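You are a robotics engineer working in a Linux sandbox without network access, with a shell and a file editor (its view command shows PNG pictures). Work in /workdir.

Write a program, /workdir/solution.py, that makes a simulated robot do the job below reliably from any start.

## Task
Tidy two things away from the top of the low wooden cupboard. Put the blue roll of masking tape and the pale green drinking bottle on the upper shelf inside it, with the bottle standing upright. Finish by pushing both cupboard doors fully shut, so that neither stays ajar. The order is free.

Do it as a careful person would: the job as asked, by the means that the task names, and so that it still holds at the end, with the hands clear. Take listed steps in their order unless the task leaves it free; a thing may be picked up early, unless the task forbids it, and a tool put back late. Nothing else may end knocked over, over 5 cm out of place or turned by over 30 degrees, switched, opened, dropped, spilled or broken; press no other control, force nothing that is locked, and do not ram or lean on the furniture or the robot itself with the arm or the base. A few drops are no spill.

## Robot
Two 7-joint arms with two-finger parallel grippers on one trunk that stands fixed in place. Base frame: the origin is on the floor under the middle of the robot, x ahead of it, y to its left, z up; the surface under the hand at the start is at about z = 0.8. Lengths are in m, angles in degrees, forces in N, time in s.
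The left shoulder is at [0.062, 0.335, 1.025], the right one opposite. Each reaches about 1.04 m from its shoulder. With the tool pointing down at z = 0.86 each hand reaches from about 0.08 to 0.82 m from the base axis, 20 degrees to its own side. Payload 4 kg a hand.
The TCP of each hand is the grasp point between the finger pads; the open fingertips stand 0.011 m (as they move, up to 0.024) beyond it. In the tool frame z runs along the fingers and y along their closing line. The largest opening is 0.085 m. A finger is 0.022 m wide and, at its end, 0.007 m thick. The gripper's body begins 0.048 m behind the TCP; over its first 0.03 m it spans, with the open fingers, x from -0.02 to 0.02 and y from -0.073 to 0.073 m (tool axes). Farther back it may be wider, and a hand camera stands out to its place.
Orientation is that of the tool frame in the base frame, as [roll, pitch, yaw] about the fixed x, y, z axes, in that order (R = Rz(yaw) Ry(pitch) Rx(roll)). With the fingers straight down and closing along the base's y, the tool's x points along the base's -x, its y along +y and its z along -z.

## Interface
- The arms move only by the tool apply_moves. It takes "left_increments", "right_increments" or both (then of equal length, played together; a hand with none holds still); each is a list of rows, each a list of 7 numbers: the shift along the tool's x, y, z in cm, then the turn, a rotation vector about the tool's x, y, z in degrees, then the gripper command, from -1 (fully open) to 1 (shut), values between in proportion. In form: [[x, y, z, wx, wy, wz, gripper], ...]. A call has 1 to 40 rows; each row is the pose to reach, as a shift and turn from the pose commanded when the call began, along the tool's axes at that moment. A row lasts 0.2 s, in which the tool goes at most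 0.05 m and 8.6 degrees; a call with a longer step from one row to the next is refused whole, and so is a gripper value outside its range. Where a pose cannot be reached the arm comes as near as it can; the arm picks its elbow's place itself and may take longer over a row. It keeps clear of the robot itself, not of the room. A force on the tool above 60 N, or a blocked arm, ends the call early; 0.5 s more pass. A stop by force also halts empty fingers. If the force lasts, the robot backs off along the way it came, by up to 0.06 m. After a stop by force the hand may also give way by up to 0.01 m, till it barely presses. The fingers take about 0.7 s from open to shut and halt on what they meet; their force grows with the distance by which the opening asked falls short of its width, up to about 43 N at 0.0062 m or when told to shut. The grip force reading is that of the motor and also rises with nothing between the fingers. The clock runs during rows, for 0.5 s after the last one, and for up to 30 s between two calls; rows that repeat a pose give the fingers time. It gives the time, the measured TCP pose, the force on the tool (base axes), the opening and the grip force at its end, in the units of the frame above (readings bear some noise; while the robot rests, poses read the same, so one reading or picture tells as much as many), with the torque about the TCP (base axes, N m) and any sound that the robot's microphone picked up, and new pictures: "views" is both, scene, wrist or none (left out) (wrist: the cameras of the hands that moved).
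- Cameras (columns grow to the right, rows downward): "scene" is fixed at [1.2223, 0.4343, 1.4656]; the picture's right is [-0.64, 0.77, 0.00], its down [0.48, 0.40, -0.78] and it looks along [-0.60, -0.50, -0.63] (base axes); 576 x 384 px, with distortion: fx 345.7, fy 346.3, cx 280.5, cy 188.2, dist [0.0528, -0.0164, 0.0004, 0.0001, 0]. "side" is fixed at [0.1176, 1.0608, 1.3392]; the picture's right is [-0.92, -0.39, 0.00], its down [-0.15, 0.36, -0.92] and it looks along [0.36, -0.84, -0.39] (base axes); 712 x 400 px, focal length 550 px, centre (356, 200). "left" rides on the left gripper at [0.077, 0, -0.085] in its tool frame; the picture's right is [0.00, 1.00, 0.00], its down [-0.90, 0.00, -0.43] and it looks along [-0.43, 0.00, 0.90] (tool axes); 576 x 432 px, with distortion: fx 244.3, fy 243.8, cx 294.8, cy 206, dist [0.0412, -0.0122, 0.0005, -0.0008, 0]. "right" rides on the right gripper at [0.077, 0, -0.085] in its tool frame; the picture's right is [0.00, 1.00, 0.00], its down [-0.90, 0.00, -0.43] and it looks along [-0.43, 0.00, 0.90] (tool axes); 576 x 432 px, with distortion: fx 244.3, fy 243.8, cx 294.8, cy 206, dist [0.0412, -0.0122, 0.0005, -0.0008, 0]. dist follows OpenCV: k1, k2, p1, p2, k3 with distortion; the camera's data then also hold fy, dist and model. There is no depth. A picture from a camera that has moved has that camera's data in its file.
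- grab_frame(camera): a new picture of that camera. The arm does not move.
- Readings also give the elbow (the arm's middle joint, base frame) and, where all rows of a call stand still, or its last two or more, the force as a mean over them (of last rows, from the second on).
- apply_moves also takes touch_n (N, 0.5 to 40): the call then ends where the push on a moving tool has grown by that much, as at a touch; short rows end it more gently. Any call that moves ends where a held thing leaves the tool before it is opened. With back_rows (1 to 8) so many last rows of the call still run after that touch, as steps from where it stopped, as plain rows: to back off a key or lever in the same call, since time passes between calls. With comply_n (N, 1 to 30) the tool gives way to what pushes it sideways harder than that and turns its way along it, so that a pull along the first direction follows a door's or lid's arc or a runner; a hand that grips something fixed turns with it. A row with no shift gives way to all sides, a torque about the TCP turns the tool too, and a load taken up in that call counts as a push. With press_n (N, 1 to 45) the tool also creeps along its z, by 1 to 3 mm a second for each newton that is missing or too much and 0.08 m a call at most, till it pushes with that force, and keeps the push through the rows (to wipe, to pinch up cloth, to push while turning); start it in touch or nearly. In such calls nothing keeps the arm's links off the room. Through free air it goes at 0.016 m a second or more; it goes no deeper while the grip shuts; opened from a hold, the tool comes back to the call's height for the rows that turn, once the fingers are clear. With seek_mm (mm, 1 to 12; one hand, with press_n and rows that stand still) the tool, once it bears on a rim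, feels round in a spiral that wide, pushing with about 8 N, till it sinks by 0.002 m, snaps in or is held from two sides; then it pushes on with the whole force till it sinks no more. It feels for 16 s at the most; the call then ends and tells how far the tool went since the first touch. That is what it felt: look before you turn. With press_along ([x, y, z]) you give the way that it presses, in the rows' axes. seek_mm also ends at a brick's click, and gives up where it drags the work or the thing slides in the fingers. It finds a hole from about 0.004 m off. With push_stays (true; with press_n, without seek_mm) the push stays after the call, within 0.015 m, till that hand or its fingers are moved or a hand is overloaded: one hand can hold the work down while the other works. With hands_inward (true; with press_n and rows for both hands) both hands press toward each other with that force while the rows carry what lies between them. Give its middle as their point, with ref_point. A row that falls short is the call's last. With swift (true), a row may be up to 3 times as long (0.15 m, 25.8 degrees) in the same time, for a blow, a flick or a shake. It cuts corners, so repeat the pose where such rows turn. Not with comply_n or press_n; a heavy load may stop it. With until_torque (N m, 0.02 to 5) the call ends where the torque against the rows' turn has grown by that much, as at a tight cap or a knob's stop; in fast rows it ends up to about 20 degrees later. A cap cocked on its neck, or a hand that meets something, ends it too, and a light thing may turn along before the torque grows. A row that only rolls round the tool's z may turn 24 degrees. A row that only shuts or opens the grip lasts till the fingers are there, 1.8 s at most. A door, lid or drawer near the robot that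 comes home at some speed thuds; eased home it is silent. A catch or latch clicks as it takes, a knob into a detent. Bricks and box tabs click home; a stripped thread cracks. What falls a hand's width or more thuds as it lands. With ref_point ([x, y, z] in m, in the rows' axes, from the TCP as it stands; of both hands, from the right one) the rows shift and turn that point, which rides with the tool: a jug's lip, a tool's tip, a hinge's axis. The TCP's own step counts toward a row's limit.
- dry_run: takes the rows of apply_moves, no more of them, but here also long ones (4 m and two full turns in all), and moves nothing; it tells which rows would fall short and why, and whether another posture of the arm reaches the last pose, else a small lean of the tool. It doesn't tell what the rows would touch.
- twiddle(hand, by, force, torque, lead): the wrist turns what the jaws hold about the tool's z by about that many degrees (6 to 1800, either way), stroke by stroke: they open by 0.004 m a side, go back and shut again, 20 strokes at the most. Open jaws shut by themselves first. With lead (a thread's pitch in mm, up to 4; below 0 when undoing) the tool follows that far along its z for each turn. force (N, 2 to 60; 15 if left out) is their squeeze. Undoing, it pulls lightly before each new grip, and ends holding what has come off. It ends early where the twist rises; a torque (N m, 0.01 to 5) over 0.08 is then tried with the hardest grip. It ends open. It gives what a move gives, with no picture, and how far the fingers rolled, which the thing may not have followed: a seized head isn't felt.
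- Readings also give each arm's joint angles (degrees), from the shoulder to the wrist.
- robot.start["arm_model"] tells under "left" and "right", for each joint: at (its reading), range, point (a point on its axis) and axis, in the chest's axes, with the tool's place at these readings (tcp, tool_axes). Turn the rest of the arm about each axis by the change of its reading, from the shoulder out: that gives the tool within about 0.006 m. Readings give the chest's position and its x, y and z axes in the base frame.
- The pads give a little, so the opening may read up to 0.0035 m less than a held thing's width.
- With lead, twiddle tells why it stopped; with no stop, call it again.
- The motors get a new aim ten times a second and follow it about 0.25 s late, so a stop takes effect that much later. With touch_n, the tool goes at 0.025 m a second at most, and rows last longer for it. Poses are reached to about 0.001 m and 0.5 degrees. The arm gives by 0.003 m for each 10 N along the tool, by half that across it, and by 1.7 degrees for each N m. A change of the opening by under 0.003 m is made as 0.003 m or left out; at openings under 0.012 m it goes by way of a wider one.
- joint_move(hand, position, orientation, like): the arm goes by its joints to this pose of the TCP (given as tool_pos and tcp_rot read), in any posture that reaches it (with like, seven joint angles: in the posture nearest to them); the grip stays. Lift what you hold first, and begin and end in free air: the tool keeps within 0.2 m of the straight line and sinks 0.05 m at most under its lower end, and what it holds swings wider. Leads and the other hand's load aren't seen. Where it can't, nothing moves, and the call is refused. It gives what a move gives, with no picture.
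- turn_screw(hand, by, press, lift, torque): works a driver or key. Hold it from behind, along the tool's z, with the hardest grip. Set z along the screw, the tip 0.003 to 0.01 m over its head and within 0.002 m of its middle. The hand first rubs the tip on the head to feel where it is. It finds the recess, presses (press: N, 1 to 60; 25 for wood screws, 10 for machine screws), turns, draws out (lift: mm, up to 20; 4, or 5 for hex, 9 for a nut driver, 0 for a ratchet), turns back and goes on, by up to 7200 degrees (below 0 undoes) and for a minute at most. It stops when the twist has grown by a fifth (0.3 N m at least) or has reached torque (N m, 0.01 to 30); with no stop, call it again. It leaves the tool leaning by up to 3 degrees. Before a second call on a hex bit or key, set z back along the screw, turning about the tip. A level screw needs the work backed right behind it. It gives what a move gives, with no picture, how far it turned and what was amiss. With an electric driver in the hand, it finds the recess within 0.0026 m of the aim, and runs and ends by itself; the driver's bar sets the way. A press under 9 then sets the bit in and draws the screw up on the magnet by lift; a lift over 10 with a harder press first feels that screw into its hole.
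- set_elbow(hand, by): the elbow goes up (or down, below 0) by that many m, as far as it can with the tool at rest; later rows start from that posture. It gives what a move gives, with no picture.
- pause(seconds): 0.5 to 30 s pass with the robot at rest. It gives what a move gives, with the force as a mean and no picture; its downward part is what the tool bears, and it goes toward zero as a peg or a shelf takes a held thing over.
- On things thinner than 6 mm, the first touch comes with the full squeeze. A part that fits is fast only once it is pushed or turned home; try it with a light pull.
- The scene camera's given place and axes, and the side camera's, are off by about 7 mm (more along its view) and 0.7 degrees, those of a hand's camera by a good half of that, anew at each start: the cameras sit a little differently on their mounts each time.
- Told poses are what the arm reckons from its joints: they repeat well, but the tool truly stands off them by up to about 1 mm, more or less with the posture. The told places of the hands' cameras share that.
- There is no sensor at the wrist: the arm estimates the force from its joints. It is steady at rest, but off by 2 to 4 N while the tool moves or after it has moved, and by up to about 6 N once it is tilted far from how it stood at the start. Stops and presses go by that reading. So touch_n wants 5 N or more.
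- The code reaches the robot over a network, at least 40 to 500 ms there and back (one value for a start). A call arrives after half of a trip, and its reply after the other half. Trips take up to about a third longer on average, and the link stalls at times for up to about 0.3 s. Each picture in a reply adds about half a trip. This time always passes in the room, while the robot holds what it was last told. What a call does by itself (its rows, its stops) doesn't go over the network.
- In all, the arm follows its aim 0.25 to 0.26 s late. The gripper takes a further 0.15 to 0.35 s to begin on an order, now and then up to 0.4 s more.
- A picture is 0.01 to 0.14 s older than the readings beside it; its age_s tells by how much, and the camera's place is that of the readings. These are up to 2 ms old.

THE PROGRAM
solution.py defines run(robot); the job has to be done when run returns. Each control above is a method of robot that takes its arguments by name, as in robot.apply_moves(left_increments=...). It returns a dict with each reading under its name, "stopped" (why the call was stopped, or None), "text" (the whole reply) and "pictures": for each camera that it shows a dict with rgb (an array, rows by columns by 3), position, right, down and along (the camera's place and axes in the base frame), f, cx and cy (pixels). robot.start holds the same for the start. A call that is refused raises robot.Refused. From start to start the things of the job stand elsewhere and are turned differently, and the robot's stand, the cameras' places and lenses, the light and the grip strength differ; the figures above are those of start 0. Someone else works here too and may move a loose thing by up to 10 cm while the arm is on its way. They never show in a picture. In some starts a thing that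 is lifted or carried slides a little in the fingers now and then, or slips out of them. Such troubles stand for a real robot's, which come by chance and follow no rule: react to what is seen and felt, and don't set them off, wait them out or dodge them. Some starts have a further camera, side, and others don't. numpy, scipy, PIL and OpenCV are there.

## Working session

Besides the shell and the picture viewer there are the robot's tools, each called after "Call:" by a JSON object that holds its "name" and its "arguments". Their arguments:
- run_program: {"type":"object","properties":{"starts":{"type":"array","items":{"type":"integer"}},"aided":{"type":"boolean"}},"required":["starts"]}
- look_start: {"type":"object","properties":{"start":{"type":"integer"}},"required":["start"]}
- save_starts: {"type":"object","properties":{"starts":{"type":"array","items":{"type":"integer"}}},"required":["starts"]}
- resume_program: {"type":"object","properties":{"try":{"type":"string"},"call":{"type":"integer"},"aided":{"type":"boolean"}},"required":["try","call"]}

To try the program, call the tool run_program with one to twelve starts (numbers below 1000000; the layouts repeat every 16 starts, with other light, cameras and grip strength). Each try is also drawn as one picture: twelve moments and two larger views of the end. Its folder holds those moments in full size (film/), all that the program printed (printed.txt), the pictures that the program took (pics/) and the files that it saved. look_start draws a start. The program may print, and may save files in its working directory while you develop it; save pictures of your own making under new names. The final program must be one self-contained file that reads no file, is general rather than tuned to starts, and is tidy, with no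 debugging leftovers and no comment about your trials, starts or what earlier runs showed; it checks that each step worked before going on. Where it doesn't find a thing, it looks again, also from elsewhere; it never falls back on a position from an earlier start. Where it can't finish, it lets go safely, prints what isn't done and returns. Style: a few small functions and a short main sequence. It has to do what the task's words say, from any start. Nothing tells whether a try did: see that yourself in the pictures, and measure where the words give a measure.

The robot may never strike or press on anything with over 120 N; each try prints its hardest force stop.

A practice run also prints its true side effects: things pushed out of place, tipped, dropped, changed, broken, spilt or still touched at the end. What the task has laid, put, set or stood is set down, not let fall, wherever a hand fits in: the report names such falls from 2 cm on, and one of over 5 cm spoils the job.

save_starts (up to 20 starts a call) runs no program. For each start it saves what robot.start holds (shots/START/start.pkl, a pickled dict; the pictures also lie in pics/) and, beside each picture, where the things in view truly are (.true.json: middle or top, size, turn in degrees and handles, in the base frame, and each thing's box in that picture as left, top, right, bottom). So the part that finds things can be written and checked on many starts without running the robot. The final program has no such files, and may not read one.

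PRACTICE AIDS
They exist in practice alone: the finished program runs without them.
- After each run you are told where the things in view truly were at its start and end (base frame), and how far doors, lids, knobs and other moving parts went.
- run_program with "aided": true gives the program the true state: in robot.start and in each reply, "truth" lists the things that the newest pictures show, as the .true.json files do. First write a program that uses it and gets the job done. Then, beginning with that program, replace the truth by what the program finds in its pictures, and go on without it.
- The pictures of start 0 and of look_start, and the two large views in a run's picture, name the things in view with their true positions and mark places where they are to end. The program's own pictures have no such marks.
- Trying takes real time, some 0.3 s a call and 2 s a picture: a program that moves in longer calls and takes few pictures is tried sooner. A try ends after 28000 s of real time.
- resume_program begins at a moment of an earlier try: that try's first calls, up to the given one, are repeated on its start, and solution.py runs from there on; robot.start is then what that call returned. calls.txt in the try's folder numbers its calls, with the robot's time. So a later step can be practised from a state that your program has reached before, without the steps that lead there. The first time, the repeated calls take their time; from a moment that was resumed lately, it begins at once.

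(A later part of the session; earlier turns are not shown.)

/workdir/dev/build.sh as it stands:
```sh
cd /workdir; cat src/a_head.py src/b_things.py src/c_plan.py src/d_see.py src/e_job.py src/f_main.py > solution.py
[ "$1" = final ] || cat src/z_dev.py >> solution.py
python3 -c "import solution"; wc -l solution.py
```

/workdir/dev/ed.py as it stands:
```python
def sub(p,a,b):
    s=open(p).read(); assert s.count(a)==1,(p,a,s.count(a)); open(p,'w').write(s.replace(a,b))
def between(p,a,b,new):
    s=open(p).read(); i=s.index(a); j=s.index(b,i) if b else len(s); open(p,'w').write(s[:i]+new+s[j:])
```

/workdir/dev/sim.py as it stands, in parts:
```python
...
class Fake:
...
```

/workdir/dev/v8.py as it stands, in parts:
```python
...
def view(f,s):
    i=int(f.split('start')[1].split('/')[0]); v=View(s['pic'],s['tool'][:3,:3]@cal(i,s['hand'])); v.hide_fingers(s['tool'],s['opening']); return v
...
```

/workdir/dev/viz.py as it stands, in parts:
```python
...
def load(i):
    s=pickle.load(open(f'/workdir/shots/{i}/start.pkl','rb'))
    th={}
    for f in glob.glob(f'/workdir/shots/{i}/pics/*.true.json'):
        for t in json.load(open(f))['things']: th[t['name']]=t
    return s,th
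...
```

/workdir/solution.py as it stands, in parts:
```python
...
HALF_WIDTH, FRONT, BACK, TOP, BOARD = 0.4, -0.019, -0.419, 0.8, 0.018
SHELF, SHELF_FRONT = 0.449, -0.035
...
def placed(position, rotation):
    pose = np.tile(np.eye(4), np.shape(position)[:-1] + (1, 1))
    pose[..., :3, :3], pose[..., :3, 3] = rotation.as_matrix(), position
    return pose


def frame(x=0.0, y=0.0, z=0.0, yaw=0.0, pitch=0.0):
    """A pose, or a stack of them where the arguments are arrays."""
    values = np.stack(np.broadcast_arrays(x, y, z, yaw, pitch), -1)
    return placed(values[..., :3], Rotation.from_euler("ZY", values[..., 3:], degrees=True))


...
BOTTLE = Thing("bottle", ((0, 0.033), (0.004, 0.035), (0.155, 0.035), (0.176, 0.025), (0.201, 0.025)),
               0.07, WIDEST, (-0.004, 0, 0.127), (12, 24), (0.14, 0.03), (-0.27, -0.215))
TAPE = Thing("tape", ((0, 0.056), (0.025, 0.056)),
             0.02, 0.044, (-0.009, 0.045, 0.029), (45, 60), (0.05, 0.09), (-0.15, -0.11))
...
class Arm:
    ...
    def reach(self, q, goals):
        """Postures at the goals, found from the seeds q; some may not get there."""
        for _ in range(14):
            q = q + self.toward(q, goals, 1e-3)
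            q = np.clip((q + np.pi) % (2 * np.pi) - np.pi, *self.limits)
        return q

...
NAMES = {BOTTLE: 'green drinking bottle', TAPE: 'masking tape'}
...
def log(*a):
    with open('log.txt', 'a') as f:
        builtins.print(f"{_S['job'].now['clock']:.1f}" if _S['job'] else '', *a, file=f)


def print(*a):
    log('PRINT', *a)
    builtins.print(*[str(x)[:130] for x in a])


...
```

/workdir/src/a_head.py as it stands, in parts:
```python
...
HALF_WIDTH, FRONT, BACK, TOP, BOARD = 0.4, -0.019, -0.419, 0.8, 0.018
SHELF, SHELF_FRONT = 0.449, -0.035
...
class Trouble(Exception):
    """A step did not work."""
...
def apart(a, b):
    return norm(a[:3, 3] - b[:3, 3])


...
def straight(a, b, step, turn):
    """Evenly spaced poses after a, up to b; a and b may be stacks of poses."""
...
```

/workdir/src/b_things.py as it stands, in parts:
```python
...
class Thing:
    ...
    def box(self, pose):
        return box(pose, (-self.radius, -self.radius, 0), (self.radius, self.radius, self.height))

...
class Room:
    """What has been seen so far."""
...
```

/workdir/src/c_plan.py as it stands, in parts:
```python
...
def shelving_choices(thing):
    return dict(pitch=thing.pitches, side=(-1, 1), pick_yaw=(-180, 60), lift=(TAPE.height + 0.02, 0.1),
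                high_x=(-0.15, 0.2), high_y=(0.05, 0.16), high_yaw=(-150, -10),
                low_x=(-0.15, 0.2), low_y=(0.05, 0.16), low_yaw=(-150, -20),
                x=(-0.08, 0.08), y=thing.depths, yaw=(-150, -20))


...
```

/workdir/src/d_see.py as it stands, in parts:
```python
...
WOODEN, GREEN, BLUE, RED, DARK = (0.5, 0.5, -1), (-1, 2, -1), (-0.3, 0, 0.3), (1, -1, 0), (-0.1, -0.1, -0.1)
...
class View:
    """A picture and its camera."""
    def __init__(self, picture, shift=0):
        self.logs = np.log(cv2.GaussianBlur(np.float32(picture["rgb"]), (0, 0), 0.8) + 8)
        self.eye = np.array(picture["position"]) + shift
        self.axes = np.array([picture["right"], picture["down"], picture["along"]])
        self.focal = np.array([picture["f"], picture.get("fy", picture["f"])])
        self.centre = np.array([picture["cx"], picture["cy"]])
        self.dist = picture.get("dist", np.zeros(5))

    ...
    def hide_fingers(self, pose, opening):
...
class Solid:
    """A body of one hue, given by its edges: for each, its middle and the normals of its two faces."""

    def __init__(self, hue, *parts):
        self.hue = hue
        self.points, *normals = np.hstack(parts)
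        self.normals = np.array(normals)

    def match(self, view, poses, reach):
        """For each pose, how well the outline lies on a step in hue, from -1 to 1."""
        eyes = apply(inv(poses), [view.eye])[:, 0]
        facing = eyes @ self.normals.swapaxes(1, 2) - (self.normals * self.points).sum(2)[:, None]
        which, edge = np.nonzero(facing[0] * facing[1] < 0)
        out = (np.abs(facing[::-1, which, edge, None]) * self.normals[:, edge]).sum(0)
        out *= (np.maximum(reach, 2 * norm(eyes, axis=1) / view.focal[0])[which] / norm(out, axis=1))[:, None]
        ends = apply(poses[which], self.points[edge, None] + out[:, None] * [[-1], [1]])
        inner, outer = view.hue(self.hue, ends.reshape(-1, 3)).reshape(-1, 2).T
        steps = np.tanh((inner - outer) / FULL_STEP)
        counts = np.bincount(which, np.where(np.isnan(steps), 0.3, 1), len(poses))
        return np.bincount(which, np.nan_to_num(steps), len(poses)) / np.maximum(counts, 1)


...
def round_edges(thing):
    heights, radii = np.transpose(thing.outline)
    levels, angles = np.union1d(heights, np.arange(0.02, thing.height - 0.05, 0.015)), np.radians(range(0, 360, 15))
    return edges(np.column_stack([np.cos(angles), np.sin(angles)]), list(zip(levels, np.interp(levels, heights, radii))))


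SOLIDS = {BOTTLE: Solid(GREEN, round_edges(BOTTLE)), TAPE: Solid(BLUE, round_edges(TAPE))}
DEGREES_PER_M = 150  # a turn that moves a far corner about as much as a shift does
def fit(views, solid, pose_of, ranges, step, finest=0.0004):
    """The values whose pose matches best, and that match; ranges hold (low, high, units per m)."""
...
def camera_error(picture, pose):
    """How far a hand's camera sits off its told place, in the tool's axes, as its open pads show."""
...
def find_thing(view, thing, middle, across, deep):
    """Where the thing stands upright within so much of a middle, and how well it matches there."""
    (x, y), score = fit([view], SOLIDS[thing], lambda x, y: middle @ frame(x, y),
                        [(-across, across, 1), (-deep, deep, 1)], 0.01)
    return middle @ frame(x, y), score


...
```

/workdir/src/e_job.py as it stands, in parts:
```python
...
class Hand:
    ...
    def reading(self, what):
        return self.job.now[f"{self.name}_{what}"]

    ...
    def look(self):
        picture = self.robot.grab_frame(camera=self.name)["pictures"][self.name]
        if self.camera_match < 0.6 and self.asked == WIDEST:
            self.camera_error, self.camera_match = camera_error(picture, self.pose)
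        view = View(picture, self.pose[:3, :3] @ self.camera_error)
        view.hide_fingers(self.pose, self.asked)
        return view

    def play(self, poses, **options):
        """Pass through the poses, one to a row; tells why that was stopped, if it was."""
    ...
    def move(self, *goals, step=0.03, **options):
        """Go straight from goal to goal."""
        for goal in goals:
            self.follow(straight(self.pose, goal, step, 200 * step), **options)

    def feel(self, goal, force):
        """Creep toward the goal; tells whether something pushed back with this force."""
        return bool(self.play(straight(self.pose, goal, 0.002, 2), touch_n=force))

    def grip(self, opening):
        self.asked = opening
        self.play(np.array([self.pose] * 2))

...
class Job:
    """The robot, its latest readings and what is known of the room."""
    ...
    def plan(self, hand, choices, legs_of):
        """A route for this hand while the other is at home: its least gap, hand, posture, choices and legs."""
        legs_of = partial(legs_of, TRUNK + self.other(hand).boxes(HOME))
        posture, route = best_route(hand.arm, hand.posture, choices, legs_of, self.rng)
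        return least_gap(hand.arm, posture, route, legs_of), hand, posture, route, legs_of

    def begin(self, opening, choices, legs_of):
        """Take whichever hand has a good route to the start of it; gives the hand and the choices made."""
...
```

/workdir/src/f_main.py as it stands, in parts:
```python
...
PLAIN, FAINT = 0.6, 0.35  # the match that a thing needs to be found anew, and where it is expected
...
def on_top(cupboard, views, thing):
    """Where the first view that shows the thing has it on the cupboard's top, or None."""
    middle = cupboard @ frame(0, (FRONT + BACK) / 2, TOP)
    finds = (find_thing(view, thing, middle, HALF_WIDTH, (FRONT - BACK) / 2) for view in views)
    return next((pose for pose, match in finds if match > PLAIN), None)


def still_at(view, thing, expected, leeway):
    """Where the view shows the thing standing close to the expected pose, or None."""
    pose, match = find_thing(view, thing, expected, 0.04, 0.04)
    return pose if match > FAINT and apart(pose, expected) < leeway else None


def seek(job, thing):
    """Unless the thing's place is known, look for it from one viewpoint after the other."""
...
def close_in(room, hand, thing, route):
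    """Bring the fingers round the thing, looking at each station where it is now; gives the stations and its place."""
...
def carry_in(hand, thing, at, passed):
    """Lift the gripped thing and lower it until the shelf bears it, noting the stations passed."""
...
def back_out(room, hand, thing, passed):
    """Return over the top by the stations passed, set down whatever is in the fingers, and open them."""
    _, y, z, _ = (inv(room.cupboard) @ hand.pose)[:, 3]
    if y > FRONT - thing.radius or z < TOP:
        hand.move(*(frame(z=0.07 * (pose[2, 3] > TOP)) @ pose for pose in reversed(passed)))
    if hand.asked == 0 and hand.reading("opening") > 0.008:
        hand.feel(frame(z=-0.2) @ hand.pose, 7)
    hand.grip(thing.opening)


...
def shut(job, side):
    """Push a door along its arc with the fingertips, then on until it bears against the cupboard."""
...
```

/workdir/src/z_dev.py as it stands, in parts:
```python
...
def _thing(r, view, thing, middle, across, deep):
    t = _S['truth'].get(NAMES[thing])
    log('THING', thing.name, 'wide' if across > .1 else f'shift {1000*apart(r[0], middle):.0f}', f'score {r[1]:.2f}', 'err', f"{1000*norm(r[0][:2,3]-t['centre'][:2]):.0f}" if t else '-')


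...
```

```bash
cd /workdir && cat dev/ed.py && python3 - <<'E'
import sys; sys.path.insert(0,'dev')
from ed import *
sub('src/d_see.py','''    def __init__(self, hue, *parts):
        self.hue = hue
''','''    def __init__(self, hue, *parts, leeway=0.0):
        self.hue, self.leeway = hue, leeway
''')
sub('src/d_see.py','''        out *= (np.maximum(reach, 2 * norm(eyes, axis=1) / view.focal[0])[which] / norm(out, axis=1))[:, None]
''','''        reach = np.maximum(max(reach, self.leeway), 2 * norm(eyes, axis=1) / view.focal[0])
        out *= (reach[which] / norm(out, axis=1))[:, None]
''')
sub('src/d_see.py','''SOLIDS = {BOTTLE: Solid(GREEN, round_edges(BOTTLE)), TAPE: Solid(BLUE, round_edges(TAPE))}''',
'''SOLIDS = {thing: Solid(hue, round_edges(thing), leeway=0.0025) for thing, hue in ((BOTTLE, GREEN), (TAPE, BLUE))}''')
E
sh dev/build.sh; cat > dev/v10.py <<'E'
import sys,glob,pickle,re; sys.path.insert(0,'/workdir'); sys.path.insert(0,'/workdir/dev')
import solution as S, numpy as np
from solution import *
import builtins; print=builtins.print
res={}
for run in sorted(glob.glob('/workdir/runs/018_*')):
    lines=open(run+'/log.txt').read().split('\n')
    st=int(run.split('start')[1])
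    s0=pickle.load(open(f'/workdir/shots/{st}/start.pkl','rb'))
    ce={h:camera_error(s0['pictures'][h],placed(s0[h+'_tool_pos'],Rotation.from_euler('xyz',s0[h+'_tcp_rot'],degrees=True)))[0] for h in ('left','right')}
    for i,l in enumerate(lines):
        m=re.match(r'\S+ THING (\w+) shift (\d+) score (\S+)',l)
        if not m: continue
        n=re.match(r'\S+ snap (\d+) (\w+)',lines[i-1])
        s=pickle.load(open(f'{run}/snap_{int(n[1]):03d}_{n[2]}.pkl','rb'))
        h=n[2]; thing=BOTTLE if m[1]=='bottle' else TAPE
        v=View(s['pic'],s['tool'][:3,:3]@ce[h]); v.hide_fingers(s['tool'],s['opening'])
        c=s['truth'][S.NAMES[thing]]['centre']; T=frame(c[0],c[1],TOP if c[2]>.7 else SHELF)
        for lee in (0,0.0025,0.004):
            SOLIDS[thing].leeway=lee
            (x,y),sc=fit([v],SOLIDS[thing],lambda x,y:T@frame(x+.0033,y+.0021),[(-.04,.04,1),(-.04,.04,1)],0.01)
            res.setdefault((m[1],lee),[]).append((sc,1000*np.hypot(x+.0033,y+.0021)))
for k,v in res.items():
    v=np.array(v); print(k,len(v),'score',np.sort(v[:,0])[:5].round(2),'err mean %.1f'%v[:,1].mean(),np.sort(v[:,1])[-5:].round(1))
E
OMP_NUM_THREADS=1 python3 dev/v10.py
```

```text
def sub(p,a,b):
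    s=open(p).read(); assert s.count(a)==1,(p,a,s.count(a)); open(p,'w').write(s.replace(a,b))
def between(p,a,b,new):
    s=open(p).read(); i=s.index(a); j=s.index(b,i) if b else len(s); open(p,'w').write(s[:i]+new+s[j:])
988 solution.py
('bottle', 0) 72 score [0.4  0.41 0.43 0.54 0.54] err mean 2.2 [3.7 4.  5.6 6.3 8.9]
('bottle', 0.0025) 72 score [0.55 0.58 0.58 0.59 0.59] err mean 2.1 [3.6 3.6 4.  4.3 5.6]
('bottle', 0.004) 72 score [0.61 0.66 0.66 0.66 0.67] err mean 2.5 [5.  5.  5.4 5.6 5.8]
('tape', 0) 77 score [0.73 0.74 0.75 0.79 0.79] err mean 1.9 [3.9 3.9 4.2 4.6 4.8]
('tape', 0.0025) 77 score [0.74 0.84 0.85 0.86 0.87] err mean 2.0 [3.6 4.  4.2 4.6 4.8]
('tape', 0.004) 77 score [0.78 0.87 0.87 0.88 0.88] err mean 2.2 [4.2 4.9 5.4 5.5 5.5]
```

```bash
cd /workdir && cat > dev/v11.py <<'E'
import sys,glob,pickle,re,ast,numpy as np
for run in sorted(glob.glob('/workdir/runs/01[678]_*'),key=lambda r:int(r.split('start')[1])%16):
    L=open(run+'/log.txt').read().split('\n')
    C=pickle.load(open(sorted(glob.glob(run+'/snap*'))[0],'rb'))['cupboard']; Ci=np.linalg.inv(C)
    cl=ast.literal_eval([l for l in L if 'CLUTTER' in l][0].split('CLUTTER')[1].strip())
    out=[]; plans={}; th=None
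    for l in L:
        if ' snap ' in l: 
            d=ast.literal_eval(l[l.index('{'):])
            if 'masking ' in d and 'green dr' in d: th=d
        if 'PLAN' in l and 'pick_yaw' in l:
            r=ast.literal_eval(l[l.index('{'):]); g=float(l.split()[3]); k='green dr' if r['pitch']<30 else 'masking '
            if k not in plans or g>plans[k][0]: plans[k]=(g,r,th[k][0])
    for k,(g,r,c) in plans.items():
        s=(Ci@[*c,1])[:2]; P=np.linspace(s,[r['high_x'],r['high_y']],50)
        d=min(np.linalg.norm(np.maximum(np.abs(P-b[:2])-b[2:],0),axis=1).min() for b in np.array(cl)) if cl else 9
        out.append(f"{k[:1]} src {s.round(2)} hi {r['high_x']:.2f} lift {r['lift']:.3f} d {d:.2f}")
    a=np.array(cl)
    print(run.split('start')[1],'pan x %.2f..%.2f y %.2f..%.2f'%((a[:,0]-a[:,2]).min(),(a[:,0]+a[:,2]).max(),(a[:,1]-a[:,3]).min(),(a[:,1]+a[:,3]).max()) if cl else '',' | '.join(out))
E
python3 dev/v11.py
```

```text
32 pan x -0.02..0.27 y -0.32..-0.02 g src [-0.2  -0.07] hi 0.18 lift 0.079 d 0.10 | m src [-0.24 -0.3 ] hi -0.03 lift 0.045 d 0.13Traceback (most recent call last):
  File "/workdir/dev/v11.py", line 17, in <module>
    out.append(f"{k[:1]} src {s.round(2)} hi {r['high_x']:.2f} lift {r['lift']:.3f} d {d:.2f}")
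                                                                     ~^^^^^^^^
KeyError: 'lift'
```

```bash
cd /workdir && sed -i 's/01\[678\]_/01[78]_/' dev/v11.py && python3 dev/v11.py
```

```text
32 pan x -0.02..0.27 y -0.32..-0.02 g src [-0.2  -0.07] hi 0.18 lift 0.079 d 0.10 | m src [-0.24 -0.3 ] hi -0.03 lift 0.045 d 0.13
33 pan x -0.05..0.24 y -0.40..-0.09 g src [ 0.11 -0.1 ] hi 0.10 lift 0.089 d 0.00 | m src [-0.16 -0.1 ] hi 0.04 lift 0.045 d 0.16
18 pan x 0.03..0.30 y -0.32..-0.02 g src [-0.1 -0.2] hi 0.02 lift 0.080 d 0.05 | m src [-0.18 -0.15] hi 0.03 lift 0.055 d 0.10
34 pan x 0.04..0.31 y -0.33..-0.03 g src [-0.1 -0.2] hi 0.00 lift 0.047 d 0.08 | m src [-0.32 -0.12] hi 0.11 lift 0.046 d 0.11
19 pan x -0.13..0.17 y -0.33..-0.03 g src [-0.22 -0.1 ] hi 0.05 lift 0.045 d 0.08 | m src [-0.32 -0.34] hi -0.12 lift 0.046 d 0.11
35 pan x -0.13..0.17 y -0.32..-0.02 g src [-0.22 -0.1 ] hi -0.02 lift 0.051 d 0.08 | m src [-0.32 -0.34] hi -0.14 lift 0.045 d 0.11
36 pan x 0.10..0.36 y -0.33..-0.02 g src [ 0.02 -0.32] hi 0.01 lift 0.045 d 0.08 | m src [-0.27 -0.17] hi 0.12 lift 0.045 d 0.10
20 pan x 0.09..0.36 y -0.32..-0.02 g src [ 0.02 -0.32] hi -0.02 lift 0.045 d 0.07 | m src [-0.27 -0.17] hi 0.07 lift 0.046 d 0.11
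21 pan x -0.05..0.23 y -0.28..-0.02 g src [-0.15 -0.18] hi 0.05 lift 0.081 d 0.05 | m src [-0.14 -0.15] hi -0.10 lift 0.046 d 0.09
37 pan x -0.05..0.23 y -0.28..-0.02 g src [-0.15 -0.18] hi -0.01 lift 0.053 d 0.08 | m src [-0.16 -0.35] hi -0.15 lift 0.045 d 0.10
22 pan x 0.09..0.35 y -0.32..-0.02 g src [-0.13 -0.21] hi -0.04 lift 0.095 d 0.17 | m src [-0.29 -0.25] hi -0.01 lift 0.045 d 0.17
7 pan x -0.11..0.18 y -0.32..-0.02 g src [-0.34 -0.05] hi 0.10 lift 0.045 d 0.09 | m src [-0.28 -0.36] hi -0.09 lift 0.045 d 0.10
23 pan x -0.11..0.18 y -0.32..-0.02 g src [-0.34 -0.05] hi 0.19 lift 0.045 d 0.07 | m src [-0.28 -0.36] hi -0.11 lift 0.060 d 0.10
24 pan x -0.11..0.18 y -0.33..-0.03 g src [-0.37 -0.13] hi 0.16 lift 0.045 d 0.08 | m src [-0.18 -0.3 ] hi 0.19 lift 0.097 d 0.00
25 pan x 0.02..0.28 y -0.32..-0.02 g src [-0.15 -0.06] hi -0.02 lift 0.057 d 0.11 | m src [-0.3 -0.3] hi -0.15 lift 0.045 d 0.19
26 pan x -0.08..0.20 y -0.33..-0.03 g src [-0.15 -0.05] hi 0.20 lift 0.045 d 0.07 | m src [-0.2  -0.32] hi -0.11 lift 0.080 d 0.09
27 pan x 0.00..0.26 y -0.33..-0.02 g src [-0.15 -0.05] hi -0.03 lift 0.064 d 0.09 | m src [-0.11 -0.32] hi -0.12 lift 0.045 d 0.11
12 pan x -0.04..0.24 y -0.40..-0.09 g src [-0.2  -0.14] hi 0.20 lift 0.045 d 0.09 | m src [-0.34 -0.19] hi 0.19 lift 0.047 d 0.13
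28 pan x -0.05..0.24 y -0.40..-0.08 g src [-0.2  -0.14] hi 0.16 lift 0.050 d 0.11 | m src [-0.34 -0.19] hi -0.05 lift 0.056 d 0.20
29 pan x 0.10..0.37 y -0.32..-0.02 g src [-0.11 -0.05] hi -0.10 lift 0.088 d 0.21 | m src [-0.03 -0.18] hi -0.07 lift 0.059 d 0.13
30 pan x -0.13..0.17 y -0.33..-0.02 g src [-0.35 -0.16] hi -0.08 lift 0.073 d 0.11 | m src [-0.24 -0.32] hi -0.12 lift 0.100 d 0.07
14 pan x -0.13..0.16 y -0.32..-0.02 g src [-0.35 -0.16] hi -0.10 lift 0.078 d 0.15 | m src [-0.3  -0.34] hi -0.10 lift 0.045 d 0.10
31 pan x 0.03..0.30 y -0.32..-0.02 g src [-0.2  -0.08] hi 0.01 lift 0.045 d 0.17 | m src [-0.29 -0.25] hi -0.11 lift 0.056 d 0.25
15 pan x 0.03..0.31 y -0.34..-0.02 g src [-0.2  -0.08] hi 0.09 lift 0.088 d 0.09 | m src [-0.29 -0.25] hi 0.07 lift 0.045 d 0.16
```

```bash
cd /workdir && cat dev/sim.py | head -70; sed -n 1,200p dev/rep.py | head -30
```

```text
# kinematic stand-in for the robot: checks swings against the true room
import sys,time; sys.path.insert(0,'dev')
exec(''.join(open(f'src/{f}.py').read() for f in ('a_head','b_things','c_plan','d_see','e_job','f_main')))
import viz
np.set_printoptions(precision=3, suppress=True, linewidth=200)
camera_error=lambda p,T:(np.zeros(3),1)
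def true_room(i):
    st,th=viz.load(i); O,R=viz.cupframe(th); C=np.eye(4); C[:3,:3]=R; C[:3,3]=O
    cl=[box(C,(s*.122,-.215,0),(s*.27,-.11,SHELF+.08)) for s in (-1,1)]+[box(C,(0.15,-.35,.8),(.38,-.1,.865))]
    return st,Room(C,{-1:60.,1:60.},cl,{BOTTLE:frame(*th['green drinking bottle']['centre'][:2],TOP),TAPE:frame(*th['masking tape']['centre'][:2],TOP)})
class Fake:
    class Refused(Exception): pass
    def __init__(s,i):
        s.start,s.room=true_room(i); s.now=dict(s.start); s.arms={h:Arm(s.start,h) for h in ('left','right')}; s.gaps=[]; s.n=0
    def q(s,h): return np.radians(s.now[h+'_joint angles'])
    def set(s,h,q):
        T=s.arms[h].forward(q[None])[0][0]; s.now=dict(s.now); s.now['stopped']=None
        s.now[h+'_joint angles']=np.degrees(q); s.now[h+'_tool_pos']=T[:3,3]; s.now[h+'_tcp_rot']=Rotation.from_matrix(T[:3,:3]).as_euler('xyz',degrees=True)
        return s.now
    def joint_move(s,hand,position,orientation,like):
        Q=np.linspace(s.q(hand),np.radians(like),8)[1:]; s.n+=1
        H=next(h for h in s.job.hands if h.name==hand)
        sp=s.arms[hand].spheres(Q,hand_spheres(H.asked))
        s.gaps.append((clearance(*sp,s.room.boxes()).min(),clearance(*sp,s.job.other(H).boxes(s.job.other(H).posture)+TRUNK).min()))
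        return s.set(hand,Q[-1])
    def apply_moves(s,**k):
        h='left' if 'left_increments' in k else 'right'; q=s.q(h)[None]; arm=s.arms[h]; T=arm.forward(q)[0][0]
        for r in k[h+'_increments']:
            G=(T@placed(np.array(r[:3])/100,Rotation.from_rotvec(r[3:6],degrees=True)))[None]
            for _ in range(3): q=np.clip(q+arm.toward(q,G,1e-3),*arm.limits)
        return s.set(h,q[0])
Hand.look=lambda s:None
if __name__=='__main__':
  for i in range(int(sys.argv[1]),int(sys.argv[2])):
    f=Fake(i); f.job=job=Job(f); out=[]; t0=time.time()
    def stage(name,fn):
        f.gaps=[]; f.n=0; tr=''
        for k in range(3):
            try: fn(); break
            except Trouble as e: tr+='!'+str(e)[:9]
        out.append(f"{name} {job.hands[0].name[0]} n{f.n} {(np.min(f.gaps,0)*1000).round() if f.gaps else None}{tr}")
    def home():
        for h in job.hands: h.grip(0); h.go_home()
    stage('home',home)
    job.room=Room(f.room.cupboard,{},[box(f.room.cupboard,(-0.6,0,0),(0.6,DOOR_WIDTH,TOP))],dict.fromkeys(THINGS))
    stage('view',lambda: job.look_at(f.room.cupboard@frame(0,-.2,.62),FROM_FRONT))
    print(i,*out,round(time.time()-t0),sep=' | ',flush=True)
import sys,glob,re,numpy as np
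for d in sorted(glob.glob('/workdir/runs/'+sys.argv[1]+'*/log.txt'),key=lambda f:(f.split('/')[-2][:3],int(f.split('start')[1].split('/')[0]))):
    L=open(d).read().split('\n'); g=lambda k:[l.split(k,1)[1].strip() for l in L if k in l]
    th=[l.split() for l in g(' THING ')]
    near=[t for t in th if t[1]=='shift']
    print(d.split('/')[-2][4:],'cup',[x.replace('score ','') for x in g(' CUPBOARD ')],'door',[' '.join(x.split()[2:]) for x in g(' DOOR ')])
    print('    plan',*[x.split()[0][0]+'%.0f'%(1000*float(x.split()[1])) for x in g(' PLAN ')],'| wide',*[t[3]+'/'+t[5] for t in th if t[1]=='wide'],'| near',*[t[2]+'/'+t[4][2:]+'/'+t[6] for t in near],
          '| feel',*[x.split()[5]+('' if x.startswith('True') else '!') for x in g(' FEEL ')],'| ref',len(g('REFUSED')),'big',len(g('BIGDQ')),'cpu',*g(' CPU '),'click',len(g('click')),'thud',len(g('thud')))
    for x in g(' PRINT '):
        if x!='Done.': print('    !!',x[:150])
```

```bash
cd /workdir && python3 - <<'E'
import sys; sys.path.insert(0,'dev')
from ed import *
between('src/f_main.py','def still_at(','def seek(','''def still_at(view, thing, expected, leeway):
    """Where the view shows the thing standing close to the expected pose, or None."""
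    pose, match = find_thing(view, thing, expected, leeway + 0.03, leeway + 0.03)
    return pose if match > FAINT and apart(pose, expected) < leeway else None


''')
between('src/f_main.py','def carry_in(','def shut(','''def carry_in(hand, thing, at, passed):
    """Lift the gripped thing and take it in over the shelf, noting the stations passed."""
    for station, step in (("lifted", 0.01), ("high", 0.015), ("low", 0.03), ("hover", 0.015)):
        if abs(hand.reading("opening") - thing.grip_width) > 0.006:
            raise Trouble(f"the {thing.name} is not between the fingers")
        hand.move(at[station], step=step)
        passed.append(at[station])


def level_under(room, hand, thing):
    """TOP or SHELF, whichever would bear the thing where the hand is now; None before the cupboard."""
    _, y, z, _ = (inv(room.cupboard) @ hand.pose)[:, 3]
    level, edge = (TOP, FRONT) if z > TOP else (SHELF, SHELF_FRONT)
    return level if y < edge - thing.radius else None


def set_down(hand, thing):
    """Lower whatever is between the fingers until something bears it, and open them."""
    if hand.asked == 0 and hand.reading("opening") > 0.008 and not hand.feel(frame(z=-0.2) @ hand.pose, 7):
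        raise Trouble(f"nothing was felt under the {thing.name}")
    hand.grip(thing.opening)


def back_out(room, hand, thing, passed, above):
    """Leave the thing on the top, going back by the stations passed if need be, and look for it from above."""
    room.waiting[thing] = None
    if level_under(room, hand, thing) is None:
        for pose in reversed(passed):
            hand.play(straight(hand.pose, frame(z=0.07 * (pose[2, 3] > TOP)) @ pose, 0.03, 6))
    set_down(hand, thing)
    hand.move(frame(z=max(0, above[2, 3] - hand.pose[2, 3])) @ hand.pose, above, step=0.015)
    room.waiting[thing] = on_top(room.cupboard, [hand.look()], thing)


def withdraw(hand, thing, at, place):
    """Leave the cupboard from wherever the thing was let go; gives where it is seen to stand, or None."""
    planned = np.array([at["clear"], place])
    clear, place = actual = hand.pose @ inv(at["down"]) @ planned
    actual[:, 2, 3] = planned[:, 2, 3]
    pose = None
    for goal, step in ((clear, 0.015), (at["low"], 0.03)):
        hand.move(goal, step=step)
        if pose is None:
            pose = still_at(hand.look(), thing, frame(*place[:3, 3]), 0.07)
    hand.move(at["high"])
    return pose


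def shelve(job, thing):
    room = job.room
    seek(job, thing)
    hand, route = job.begin(thing.opening, shelving_choices(thing), partial(shelving_legs, room, thing))
    above, passed = hand.pose, []
    try:
        at, place = close_in(room, hand, thing, route)
        hand.grip(0)
        carry_in(hand, thing, at, passed)
    except Trouble:
        if level_under(room, hand, thing) != SHELF:
            back_out(room, hand, thing, passed, above)
            raise
    room.waiting[thing] = None
    set_down(hand, thing)
    pose = withdraw(hand, thing, at, place)
    if pose is None:
        raise Trouble(f"the {thing.name} does not stand where it was set")
    del room.waiting[thing]
    room.clutter.append(thing.box(pose))


''')
E
grep -n "box(pose" src/b_things.py
```

```text
25:        return box(pose, (-self.radius, -self.radius, 0), (self.radius, self.radius, self.height))
```

```bash
cd /workdir && python3 - <<'E'
import sys; sys.path.insert(0,'dev')
from ed import *
sub('src/f_main.py','''        for pose in reversed(passed):
            hand.play(straight(hand.pose, frame(z=0.07 * (pose[2, 3] > TOP)) @ pose, 0.03, 6))
''','''        hand.move(*(frame(z=0.07 * (pose[2, 3] > TOP)) @ pose for pose in reversed(passed)))
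''')
between('src/f_main.py','''    planned = np.array([at["clear"], place])''','''    hand.move(at["high"])''','''    place = frame(*(hand.pose - at["down"])[:2, 3]) @ place
    clear = hand.pose @ inv(at["down"]) @ at["clear"]
    clear[2, 3] = at["clear"][2, 3]
    pose = None
    for goal, step in ((clear, 0.015), (at["low"], 0.03)):
        hand.move(goal, step=step)
        if pose is None:
            pose = still_at(hand.look(), thing, place, 0.07)
''')
sub('src/z_dev.py',"'wide' if across > .1 else","'wide' if across > .2 else")
E
sh dev/build.sh; cat > dev/v12.py <<'E'
exec(open('dev/sim.py').read().split("if __name__")[0])
import ast,glob,pickle
rng=np.random.default_rng(int(sys.argv[1]))
runs={int(r.split('start')[1])%16:r for r in sorted(glob.glob('runs/01[78]_*'))}
for lay in range(int(sys.argv[1]),16,2):
    i=int(runs[lay].split('start')[1]); f=Fake(i); f.job=job=Job(f); C=f.room.cupboard
    L=open(runs[lay]+'/log.txt').read().split('\n')
    cl=[np.array(ast.literal_eval(l.split('CLUTTER')[1].strip())) for l in L if 'CLUTTER' in l][:2]
    boxes=[box(C,(*(b[:2]-b[2:]),lv),(*(b[:2]+b[2:]),lv+h)) for c,lv,h in zip(cl,(TOP,SHELF),(.065,.08)) for b in c]
    src=(inv(C)@f.room.waiting[TAPE])[:2,3]; out=[]
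    for k in range(4):
        while True:
            a=rng.uniform(0,6.3); p=src+rng.uniform(.07,.1)*np.array([np.cos(a),np.sin(a)])
            if k==3: p=np.array([rng.uniform(-.3,0),rng.uniform(-.1,-.03)])
            d=min(norm(np.maximum(np.abs(p-b[:2])-b[2:],0)) for b in cl[0])
            if abs(p[0])<.37 and -.365<p[1]<-.03 and d>.05: break
        room=Room(C,{-1:60.,1:60.},boxes+[BOTTLE.box(C@frame(rng.uniform(-.06,.06),-.235,SHELF))],{TAPE:C@frame(*p,TOP)})
        job.room=room; g=[]
        for h in (job.hands if abs(C[0,1])>.3 else job.hands[::-1]):
            g.append(job.plan(h,shelving_choices(TAPE),partial(shelving_legs,room,TAPE))[0])
            if g[-1]>.02: break
        out.append(f"{p.round(2)} {[int(1000*x) for x in g]}")
    print(lay,*out,sep=' | ',flush=True)
E
(OMP_NUM_THREADS=1 python3 dev/v12.py 0 > /tmp/a0.txt 2>&1 & OMP_NUM_THREADS=1 python3 dev/v12.py 1 > /tmp/a1.txt 2>&1; wait); cat /tmp/a0.txt /tmp/a1.txt
```

```text
1002 solution.py
0 | [-0.29 -0.36] [36] | [-0.15 -0.29] [34] | [-0.31 -0.35] [36] | [-0.3  -0.04] [35]
2 | [-0.28 -0.23] [34] | [-0.35 -0.17] [34] | [-0.2  -0.14] [34] | [-0.18 -0.03] [36]
4 | [-0.31 -0.25] [36] | [-0.33 -0.12] [33] | [-0.35 -0.18] [37] | [-0.19 -0.06] [37]
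6 | [-0.35 -0.29] [34] | [-0.23 -0.29] [34] | [-0.2 -0.2] [36] | [-0.28 -0.08] [36]
8 | [-0.27 -0.27] [37] | [-0.11 -0.27] [19, -34] | [-0.21 -0.21] [36] | [-0.27 -0.06] [37]
10 | [-0.29 -0.29] [36] | [-0.28 -0.28] [37] | [-0.12 -0.35] [32] | [-0.06 -0.07] [37]
12 | [-0.36 -0.28] [37] | [-0.35 -0.28] [37] | [-0.24 -0.18] [36] | [-0.01 -0.04] [37]
14 | [-0.31 -0.25] [34] | [-0.21 -0.32] [34] | [-0.35 -0.27] [35] | [-0.23 -0.04] [34]
1 | [-0.26 -0.11] [37] | [-0.08 -0.12] [36] | [-0.12 -0.17] [35] | [-0.14 -0.08] [37]
3 | [-0.35 -0.26] [37] | [-0.33 -0.25] [37] | [-0.23 -0.36] [34] | [-0.14 -0.07] [37]
5 | [-0.25 -0.36] [34] | [-0.07 -0.3 ] [32] | [-0.17 -0.28] [34] | [-0.22 -0.08] [36]
7 | [-0.23 -0.29] [37] | [-0.36 -0.32] [37] | [-0.34 -0.3 ] [36] | [-0.3  -0.08] [37]
9 | [-0.23 -0.25] [35] | [-0.35 -0.23] [37] | [-0.23 -0.3 ] [37] | [-0.07 -0.05] [37]
11 | [-0.17 -0.27] [37] | [-0.19 -0.3 ] [32] | [-0.19 -0.3 ] [37] | [-0.21 -0.08] [36]
13 | [-0.01 -0.35] [6, -299] | [ 0.05 -0.3 ] [35] | [ 0.04 -0.22] [35] | [-0.06 -0.08] [35]
15 | [-0.36 -0.26] [35] | [-0.36 -0.21] [37] | [-0.23 -0.19] [36] | [-0.05 -0.07] [36]
```

Call:
{"name": "run_program", "arguments": {"starts": [38,39,40,41,42,43,44,45,46,47,48,49], "aided": true}}

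```text
start 38: the program ran to its end; ended at 299 s after 108 calls; force stops 0; side effects: none; picture: runs/019_start38/film.png
truly, at the start (base frame, m): masking tape middle [0.364, -0.475, 0.812], turned -25.0 degrees; top store cupboard shelf top [0.65, -0.445, 0.449], turned 180.0 degrees; green drinking bottle middle [0.516, -0.436, 0.899], turned -140.0 degrees; left store cupboard door middle [0.941, -0.06, 0.441], turned to 60.0 degrees (shut 0.0, open 108.0); right store cupboard door middle [0.359, -0.06, 0.441], turned to 60.0 degrees (shut 0.0, open 108.0); bottle cap middle [0.516, -0.436, 0.99], turned -140.0 degrees
truly, at the end (base frame, m): masking tape middle [0.683, -0.334, 0.461], turned 12.0 degrees; top store cupboard shelf top [0.65, -0.445, 0.449], turned 180.0 degrees; green drinking bottle middle [0.604, -0.451, 0.548], turned -155.0 degrees; left store cupboard door middle [0.849, -0.237, 0.441], turned to -0.0 degrees (shut 0.0, open 108.0); right store cupboard door middle [0.451, -0.237, 0.441], turned to -0.0 degrees (shut 0.0, open 108.0)
truly, parts that move: left store cupboard door turns from 0 (shut) to 108 (open) degrees: 60 at the start, -0 to 60 on the way, -0 at the end; right store cupboard door turns from 0 (shut) to 108 (open) degrees: 60 at the start, 0 to 60 on the way, -0 at the end
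Done.

start 39: the program ran to its end; ended at 323 s after 114 calls; force stops 0; side effects: none; picture: runs/019_start39/film.png
truly, at the start (base frame, m): masking tape middle [0.746, -0.156, 0.812], turned 38.0 degrees; top store cupboard shelf top [0.845, 0.145, 0.449], turned -135.0 degrees; green drinking bottle middle [0.491, 0.025, 0.899], turned 23.0 degrees; left store cupboard door middle [0.779, 0.623, 0.441], turned to 60.0 degrees (shut 0.0, open 108.0); right store cupboard door middle [0.367, 0.211, 0.441], turned to 60.0 degrees (shut 0.0, open 108.0); bottle cap middle [0.491, 0.025, 0.99], turned 23.0 degrees
truly, at the end (base frame, m): masking tape middle [0.795, 0.24, 0.461], turned 59.0 degrees; top store cupboard shelf top [0.845, 0.145, 0.449], turned -135.0 degrees; green drinking bottle middle [0.83, 0.099, 0.548], turned 75.0 degrees; left store cupboard door middle [0.839, 0.433, 0.441], turned to -0.0 degrees (shut 0.0, open 108.0); right store cupboard door middle [0.557, 0.151, 0.441], turned to -0.0 degrees (shut 0.0, open 108.0)
truly, parts that move: left store cupboard door turns from 0 (shut) to 108 (open) degrees: 60 at the start, -0 to 60 on the way, -0 at the end; right store cupboard door turns from 0 (shut) to 108 (open) degrees: 60 at the start, 0 to 60 on the way, -0 at the end
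Trying to shelve the tape: the tape is no longer where it was
Done.

start 40: the program ran to its end; ended at 350 s after 113 calls; force stops 0; side effects: none; picture: runs/019_start40/film.png
truly, at the start (base frame, m): masking tape middle [0.809, -0.079, 0.812], turned 163.0 degrees; top store cupboard shelf top [0.88, 0.11, 0.449], turned -135.0 degrees; green drinking bottle middle [0.562, -0.09, 0.899], turned -68.0 degrees; left store cupboard door middle [0.814, 0.588, 0.441], turned to 60.0 degrees (shut 0.0, open 108.0); right store cupboard door middle [0.402, 0.176, 0.441], turned to 60.0 degrees (shut 0.0, open 108.0); bottle cap middle [0.562, -0.09, 0.99], turned -68.0 degrees
truly, at the end (base frame, m): masking tape middle [0.846, 0.219, 0.461], turned 154.0 degrees; top store cupboard shelf top [0.88, 0.11, 0.449], turned -135.0 degrees; green drinking bottle middle [0.862, 0.083, 0.548], turned -16.0 degrees; left store cupboard door middle [0.874, 0.398, 0.441], turned to 0.0 degrees (shut 0.0, open 108.0); right store cupboard door middle [0.592, 0.116, 0.441], turned to -0.0 degrees (shut 0.0, open 108.0)
truly, parts that move: left store cupboard door turns from 0 (shut) to 108 (open) degrees: 60 at the start, -0 to 60 on the way, 0 at the end; right store cupboard door turns from 0 (shut) to 108 (open) degrees: 60 at the start, 0 to 60 on the way, -0 at the end
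Done.

start 41: the program ran to its end; ended at 300 s after 104 calls; force stops 0; side effects: none; picture: runs/019_start41/film.png
truly, at the start (base frame, m): masking tape middle [0.692, -0.061, 0.812], turned -83.0 degrees; top store cupboard shelf top [0.845, 0.216, 0.449], turned -135.0 degrees; green drinking bottle middle [0.626, 0.218, 0.899], turned -48.0 degrees; left store cupboard door middle [0.778, 0.694, 0.441], turned to 60.0 degrees (shut 0.0, open 108.0); right store cupboard door middle [0.367, 0.282, 0.441], turned to 60.0 degrees (shut 0.0, open 108.0); bottle cap middle [0.626, 0.218, 0.99], turned -48.0 degrees
truly, at the end (base frame, m): masking tape middle [0.789, 0.303, 0.461], turned -73.0 degrees; top store cupboard shelf top [0.845, 0.216, 0.449], turned -135.0 degrees; green drinking bottle middle [0.819, 0.154, 0.548], turned -28.0 degrees; left store cupboard door middle [0.838, 0.504, 0.441], turned to -0.0 degrees (shut 0.0, open 108.0); right store cupboard door middle [0.557, 0.222, 0.441], turned to -0.0 degrees (shut 0.0, open 108.0)
truly, parts that move: left store cupboard door turns from 0 (shut) to 108 (open) degrees: 60 at the start, -0 to 60 on the way, -0 at the end; right store cupboard door turns from 0 (shut) to 108 (open) degrees: 60 at the start, 0 to 60 on the way, -0 at the end
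Done.

start 42: the program ran to its end; ended at 288 s after 102 calls; force stops 0; side effects: none; picture: runs/019_start42/film.png
truly, at the start (base frame, m): masking tape middle [0.779, -0.068, 0.812], turned -24.0 degrees; top store cupboard shelf top [0.845, 0.145, 0.449], turned -135.0 degrees; green drinking bottle middle [0.624, 0.161, 0.899], turned 121.0 degrees; left store cupboard door middle [0.778, 0.624, 0.441], turned to 60.0 degrees (shut 0.0, open 108.0); right store cupboard door middle [0.367, 0.211, 0.441], turned to 60.0 degrees (shut 0.0, open 108.0); bottle cap middle [0.624, 0.161, 0.99], turned 121.0 degrees
truly, at the end (base frame, m): masking tape middle [0.799, 0.242, 0.461], turned -21.0 degrees; top store cupboard shelf top [0.845, 0.145, 0.449], turned -135.0 degrees; green drinking bottle middle [0.825, 0.109, 0.548], turned 147.0 degrees; left store cupboard door middle [0.839, 0.433, 0.441], turned to -0.0 degrees (shut 0.0, open 108.0); right store cupboard door middle [0.557, 0.151, 0.441], turned to -0.0 degrees (shut 0.0, open 108.0)
truly, parts that move: left store cupboard door turns from 0 (shut) to 108 (open) degrees: 60 at the start, -0 to 60 on the way, -0 at the end; right store cupboard door turns from 0 (shut) to 108 (open) degrees: 60 at the start, 0 to 60 on the way, -0 at the end
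Done.

start 43: the program ran to its end; ended at 372 s after 118 calls; force stops 0; side effects: none; picture: runs/019_start43/film.png
truly, at the start (base frame, m): masking tape middle [0.879, 0.026, 0.812], turned -38.0 degrees; top store cupboard shelf top [0.88, 0.18, 0.449], turned -135.0 degrees; green drinking bottle middle [0.66, 0.191, 0.899], turned 46.0 degrees; left store cupboard door middle [0.814, 0.659, 0.441], turned to 60.0 degrees (shut 0.0, open 108.0); right store cupboard door middle [0.402, 0.247, 0.441], turned to 60.0 degrees (shut 0.0, open 108.0); bottle cap middle [0.66, 0.191, 0.99], turned 46.0 degrees
truly, at the end (base frame, m): masking tape middle [0.824, 0.272, 0.461], turned -46.0 degrees; top store cupboard shelf top [0.88, 0.18, 0.449], turned -135.0 degrees; green drinking bottle middle [0.844, 0.131, 0.548], turned 70.0 degrees; left store cupboard door middle [0.874, 0.468, 0.441], turned to -0.0 degrees (shut 0.0, open 108.0); right store cupboard door middle [0.592, 0.187, 0.441], turned to -0.0 degrees (shut 0.0, open 108.0)
truly, parts that move: left store cupboard door turns from 0 (shut) to 108 (open) degrees: 60 at the start, -0 to 60 on the way, -0 at the end; right store cupboard door turns from 0 (shut) to 108 (open) degrees: 60 at the start, 0 to 60 on the way, -0 at the end
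Trying to shelve the tape: the tape is no longer where it was
Done.

start 44: the program ran to its end; ended at 320 s after 111 calls; force stops 0; side effects: none; picture: runs/019_start44/film.png
truly, at the start (base frame, m): masking tape middle [0.584, -0.072, 0.812], turned 38.0 degrees; top store cupboard shelf top [0.845, 0.145, 0.449], turned -135.0 degrees; green drinking bottle middle [0.649, 0.058, 0.899], turned 115.0 degrees; left store cupboard door middle [0.778, 0.624, 0.441], turned to 60.0 degrees (shut 0.0, open 108.0); right store cupboard door middle [0.367, 0.211, 0.441], turned to 60.0 degrees (shut 0.0, open 108.0); bottle cap middle [0.649, 0.058, 0.99], turned 115.0 degrees
truly, at the end (base frame, m): masking tape middle [0.793, 0.241, 0.461], turned 70.0 degrees; top store cupboard shelf top [0.845, 0.145, 0.449], turned -135.0 degrees; green drinking bottle middle [0.81, 0.102, 0.548], turned 145.0 degrees; left store cupboard door middle [0.839, 0.433, 0.441], turned to -0.0 degrees (shut 0.0, open 108.0); right store cupboard door middle [0.557, 0.151, 0.441], turned to -0.0 degrees (shut 0.0, open 108.0)
truly, parts that move: left store cupboard door turns from 0 (shut) to 108 (open) degrees: 60 at the start, -0 to 60 on the way, -0 at the end; right store cupboard door turns from 0 (shut) to 108 (open) degrees: 60 at the start, 0 to 60 on the way, -0 at the end
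Done.

start 45: the program ran to its end; ended at 306 s after 108 calls; force stops 0; side effects: none; picture: runs/019_start45/film.png
truly, at the start (base frame, m): masking tape middle [0.618, -0.485, 0.812], turned 155.0 degrees; top store cupboard shelf top [0.65, -0.445, 0.449], turned 180.0 degrees; green drinking bottle middle [0.539, -0.282, 0.899], turned 94.0 degrees; left store cupboard door middle [0.941, -0.06, 0.441], turned to 60.0 degrees (shut 0.0, open 108.0); right store cupboard door middle [0.359, -0.06, 0.441], turned to 60.0 degrees (shut 0.0, open 108.0); bottle cap middle [0.539, -0.282, 0.99], turned 94.0 degrees
truly, at the end (base frame, m): masking tape middle [0.693, -0.342, 0.461], turned 121.0 degrees; top store cupboard shelf top [0.65, -0.445, 0.449], turned 180.0 degrees; green drinking bottle middle [0.612, -0.448, 0.548], turned 55.0 degrees; left store cupboard door middle [0.849, -0.237, 0.441], turned to -0.0 degrees (shut 0.0, open 108.0); right store cupboard door middle [0.451, -0.237, 0.441], turned to -0.0 degrees (shut 0.0, open 108.0)
truly, parts that move: left store cupboard door turns from 0 (shut) to 108 (open) degrees: 60 at the start, -0 to 60 on the way, -0 at the end; right store cupboard door turns from 0 (shut) to 108 (open) degrees: 60 at the start, 0 to 60 on the way, -0 at the end
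Done.

start 46: the program ran to its end; ended at 336 s after 107 calls; force stops 0; side effects: none; picture: runs/019_start46/film.png
truly, at the start (base frame, m): masking tape middle [0.397, -0.567, 0.812], turned 25.0 degrees; top store cupboard shelf top [0.7, -0.445, 0.449], turned 180.0 degrees; green drinking bottle middle [0.345, -0.392, 0.899], turned 125.0 degrees; left store cupboard door middle [0.991, -0.06, 0.441], turned to 60.0 degrees (shut 0.0, open 108.0); right store cupboard door middle [0.409, -0.06, 0.441], turned to 60.0 degrees (shut 0.0, open 108.0); bottle cap middle [0.345, -0.392, 0.99], turned 125.0 degrees; dustpan middle [0.734, -0.42, 0.832], turned 0.0 degrees
truly, at the end (base frame, m): masking tape middle [0.74, -0.343, 0.461], turned 59.0 degrees; top store cupboard shelf top [0.7, -0.445, 0.449], turned 180.0 degrees; green drinking bottle middle [0.669, -0.452, 0.548], turned 132.0 degrees; left store cupboard door middle [0.899, -0.237, 0.441], turned to -0.0 degrees (shut 0.0, open 108.0); right store cupboard door middle [0.501, -0.237, 0.441], turned to -0.0 degrees (shut 0.0, open 108.0)
truly, parts that move: left store cupboard door turns from 0 (shut) to 108 (open) degrees: 60 at the start, -0 to 60 on the way, -0 at the end; right store cupboard door turns from 0 (shut) to 108 (open) degrees: 60 at the start, 0 to 60 on the way, -0 at the end
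Done.

start 47: the program ran to its end; ended at 299 s after 106 calls; force stops 0; side effects: none; picture: runs/019_start47/film.png
truly, at the start (base frame, m): masking tape middle [0.358, -0.48, 0.812], turned 160.0 degrees; top store cupboard shelf top [0.65, -0.445, 0.449], turned 180.0 degrees; green drinking bottle middle [0.447, -0.309, 0.899], turned 65.0 degrees; left store cupboard door middle [0.941, -0.06, 0.441], turned to 60.0 degrees (shut 0.0, open 108.0); right store cupboard door middle [0.359, -0.06, 0.441], turned to 60.0 degrees (shut 0.0, open 108.0); bottle cap middle [0.447, -0.309, 0.99], turned 65.0 degrees
truly, at the end (base frame, m): masking tape middle [0.685, -0.338, 0.461], turned -154.0 degrees; top store cupboard shelf top [0.65, -0.445, 0.449], turned 180.0 degrees; green drinking bottle middle [0.597, -0.457, 0.548], turned 44.0 degrees; left store cupboard door middle [0.849, -0.237, 0.441], turned to -0.0 degrees (shut 0.0, open 108.0); right store cupboard door middle [0.451, -0.237, 0.441], turned to -0.0 degrees (shut 0.0, open 108.0)
truly, parts that move: left store cupboard door turns from 0 (shut) to 108 (open) degrees: 60 at the start, -0 to 60 on the way, -0 at the end; right store cupboard door turns from 0 (shut) to 108 (open) degrees: 60 at the start, 0 to 60 on the way, -0 at the end
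Done.

start 48: the program ran to its end; ended at 326 s after 110 calls; force stops 0; side effects: none; picture: runs/019_start48/film.png
truly, at the start (base frame, m): masking tape middle [0.409, -0.524, 0.812], turned 128.0 degrees; top store cupboard shelf top [0.65, -0.445, 0.449], turned 180.0 degrees; green drinking bottle middle [0.454, -0.302, 0.899], turned 149.0 degrees; left store cupboard door middle [0.941, -0.06, 0.441], turned to 60.0 degrees (shut 0.0, open 108.0); right store cupboard door middle [0.359, -0.06, 0.441], turned to 60.0 degrees (shut 0.0, open 108.0); bottle cap middle [0.454, -0.302, 0.99], turned 149.0 degrees
truly, at the end (base frame, m): masking tape middle [0.603, -0.335, 0.461], turned 156.0 degrees; top store cupboard shelf top [0.65, -0.445, 0.449], turned 180.0 degrees; green drinking bottle middle [0.647, -0.443, 0.548], turned 132.0 degrees; left store cupboard door middle [0.849, -0.237, 0.441], turned to -0.0 degrees (shut 0.0, open 108.0); right store cupboard door middle [0.451, -0.237, 0.441], turned to -0.0 degrees (shut 0.0, open 108.0)
truly, parts that move: left store cupboard door turns from 0 (shut) to 108 (open) degrees: 60 at the start, -0 to 60 on the way, -0 at the end; right store cupboard door turns from 0 (shut) to 108 (open) degrees: 60 at the start, 0 to 60 on the way, -0 at the end
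Done.

start 49: the program ran to its end; ended at 325 s after 118 calls; force stops 0; side effects: none; picture: runs/019_start49/film.png
truly, at the start (base frame, m): masking tape middle [0.684, 0.08, 0.812], turned 11.0 degrees; top store cupboard shelf top [0.88, 0.11, 0.449], turned -135.0 degrees; green drinking bottle middle [0.878, 0.271, 0.899], turned 43.0 degrees; left store cupboard door middle [0.814, 0.588, 0.441], turned to 60.0 degrees (shut 0.0, open 108.0); right store cupboard door middle [0.402, 0.176, 0.441], turned to 60.0 degrees (shut 0.0, open 108.0)
truly, at the end (base frame, m): masking tape middle [0.824, 0.203, 0.461], turned -5.0 degrees; top store cupboard shelf top [0.88, 0.11, 0.449], turned -135.0 degrees; green drinking bottle middle [0.838, 0.061, 0.548], turned 43.0 degrees; left store cupboard door middle [0.874, 0.398, 0.441], turned to -0.0 degrees (shut 0.0, open 108.0); right store cupboard door middle [0.592, 0.116, 0.441], turned to -0.0 degrees (shut 0.0, open 108.0)
truly, parts that move: left store cupboard door turns from 0 (shut) to 108 (open) degrees: 60 at the start, -0 to 60 on the way, -0 at the end; right store cupboard door turns from 0 (shut) to 108 (open) degrees: 60 at the start, 0 to 60 on the way, -0 at the end
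Trying to shelve the tape: the tape is no longer where it was
Done.
```

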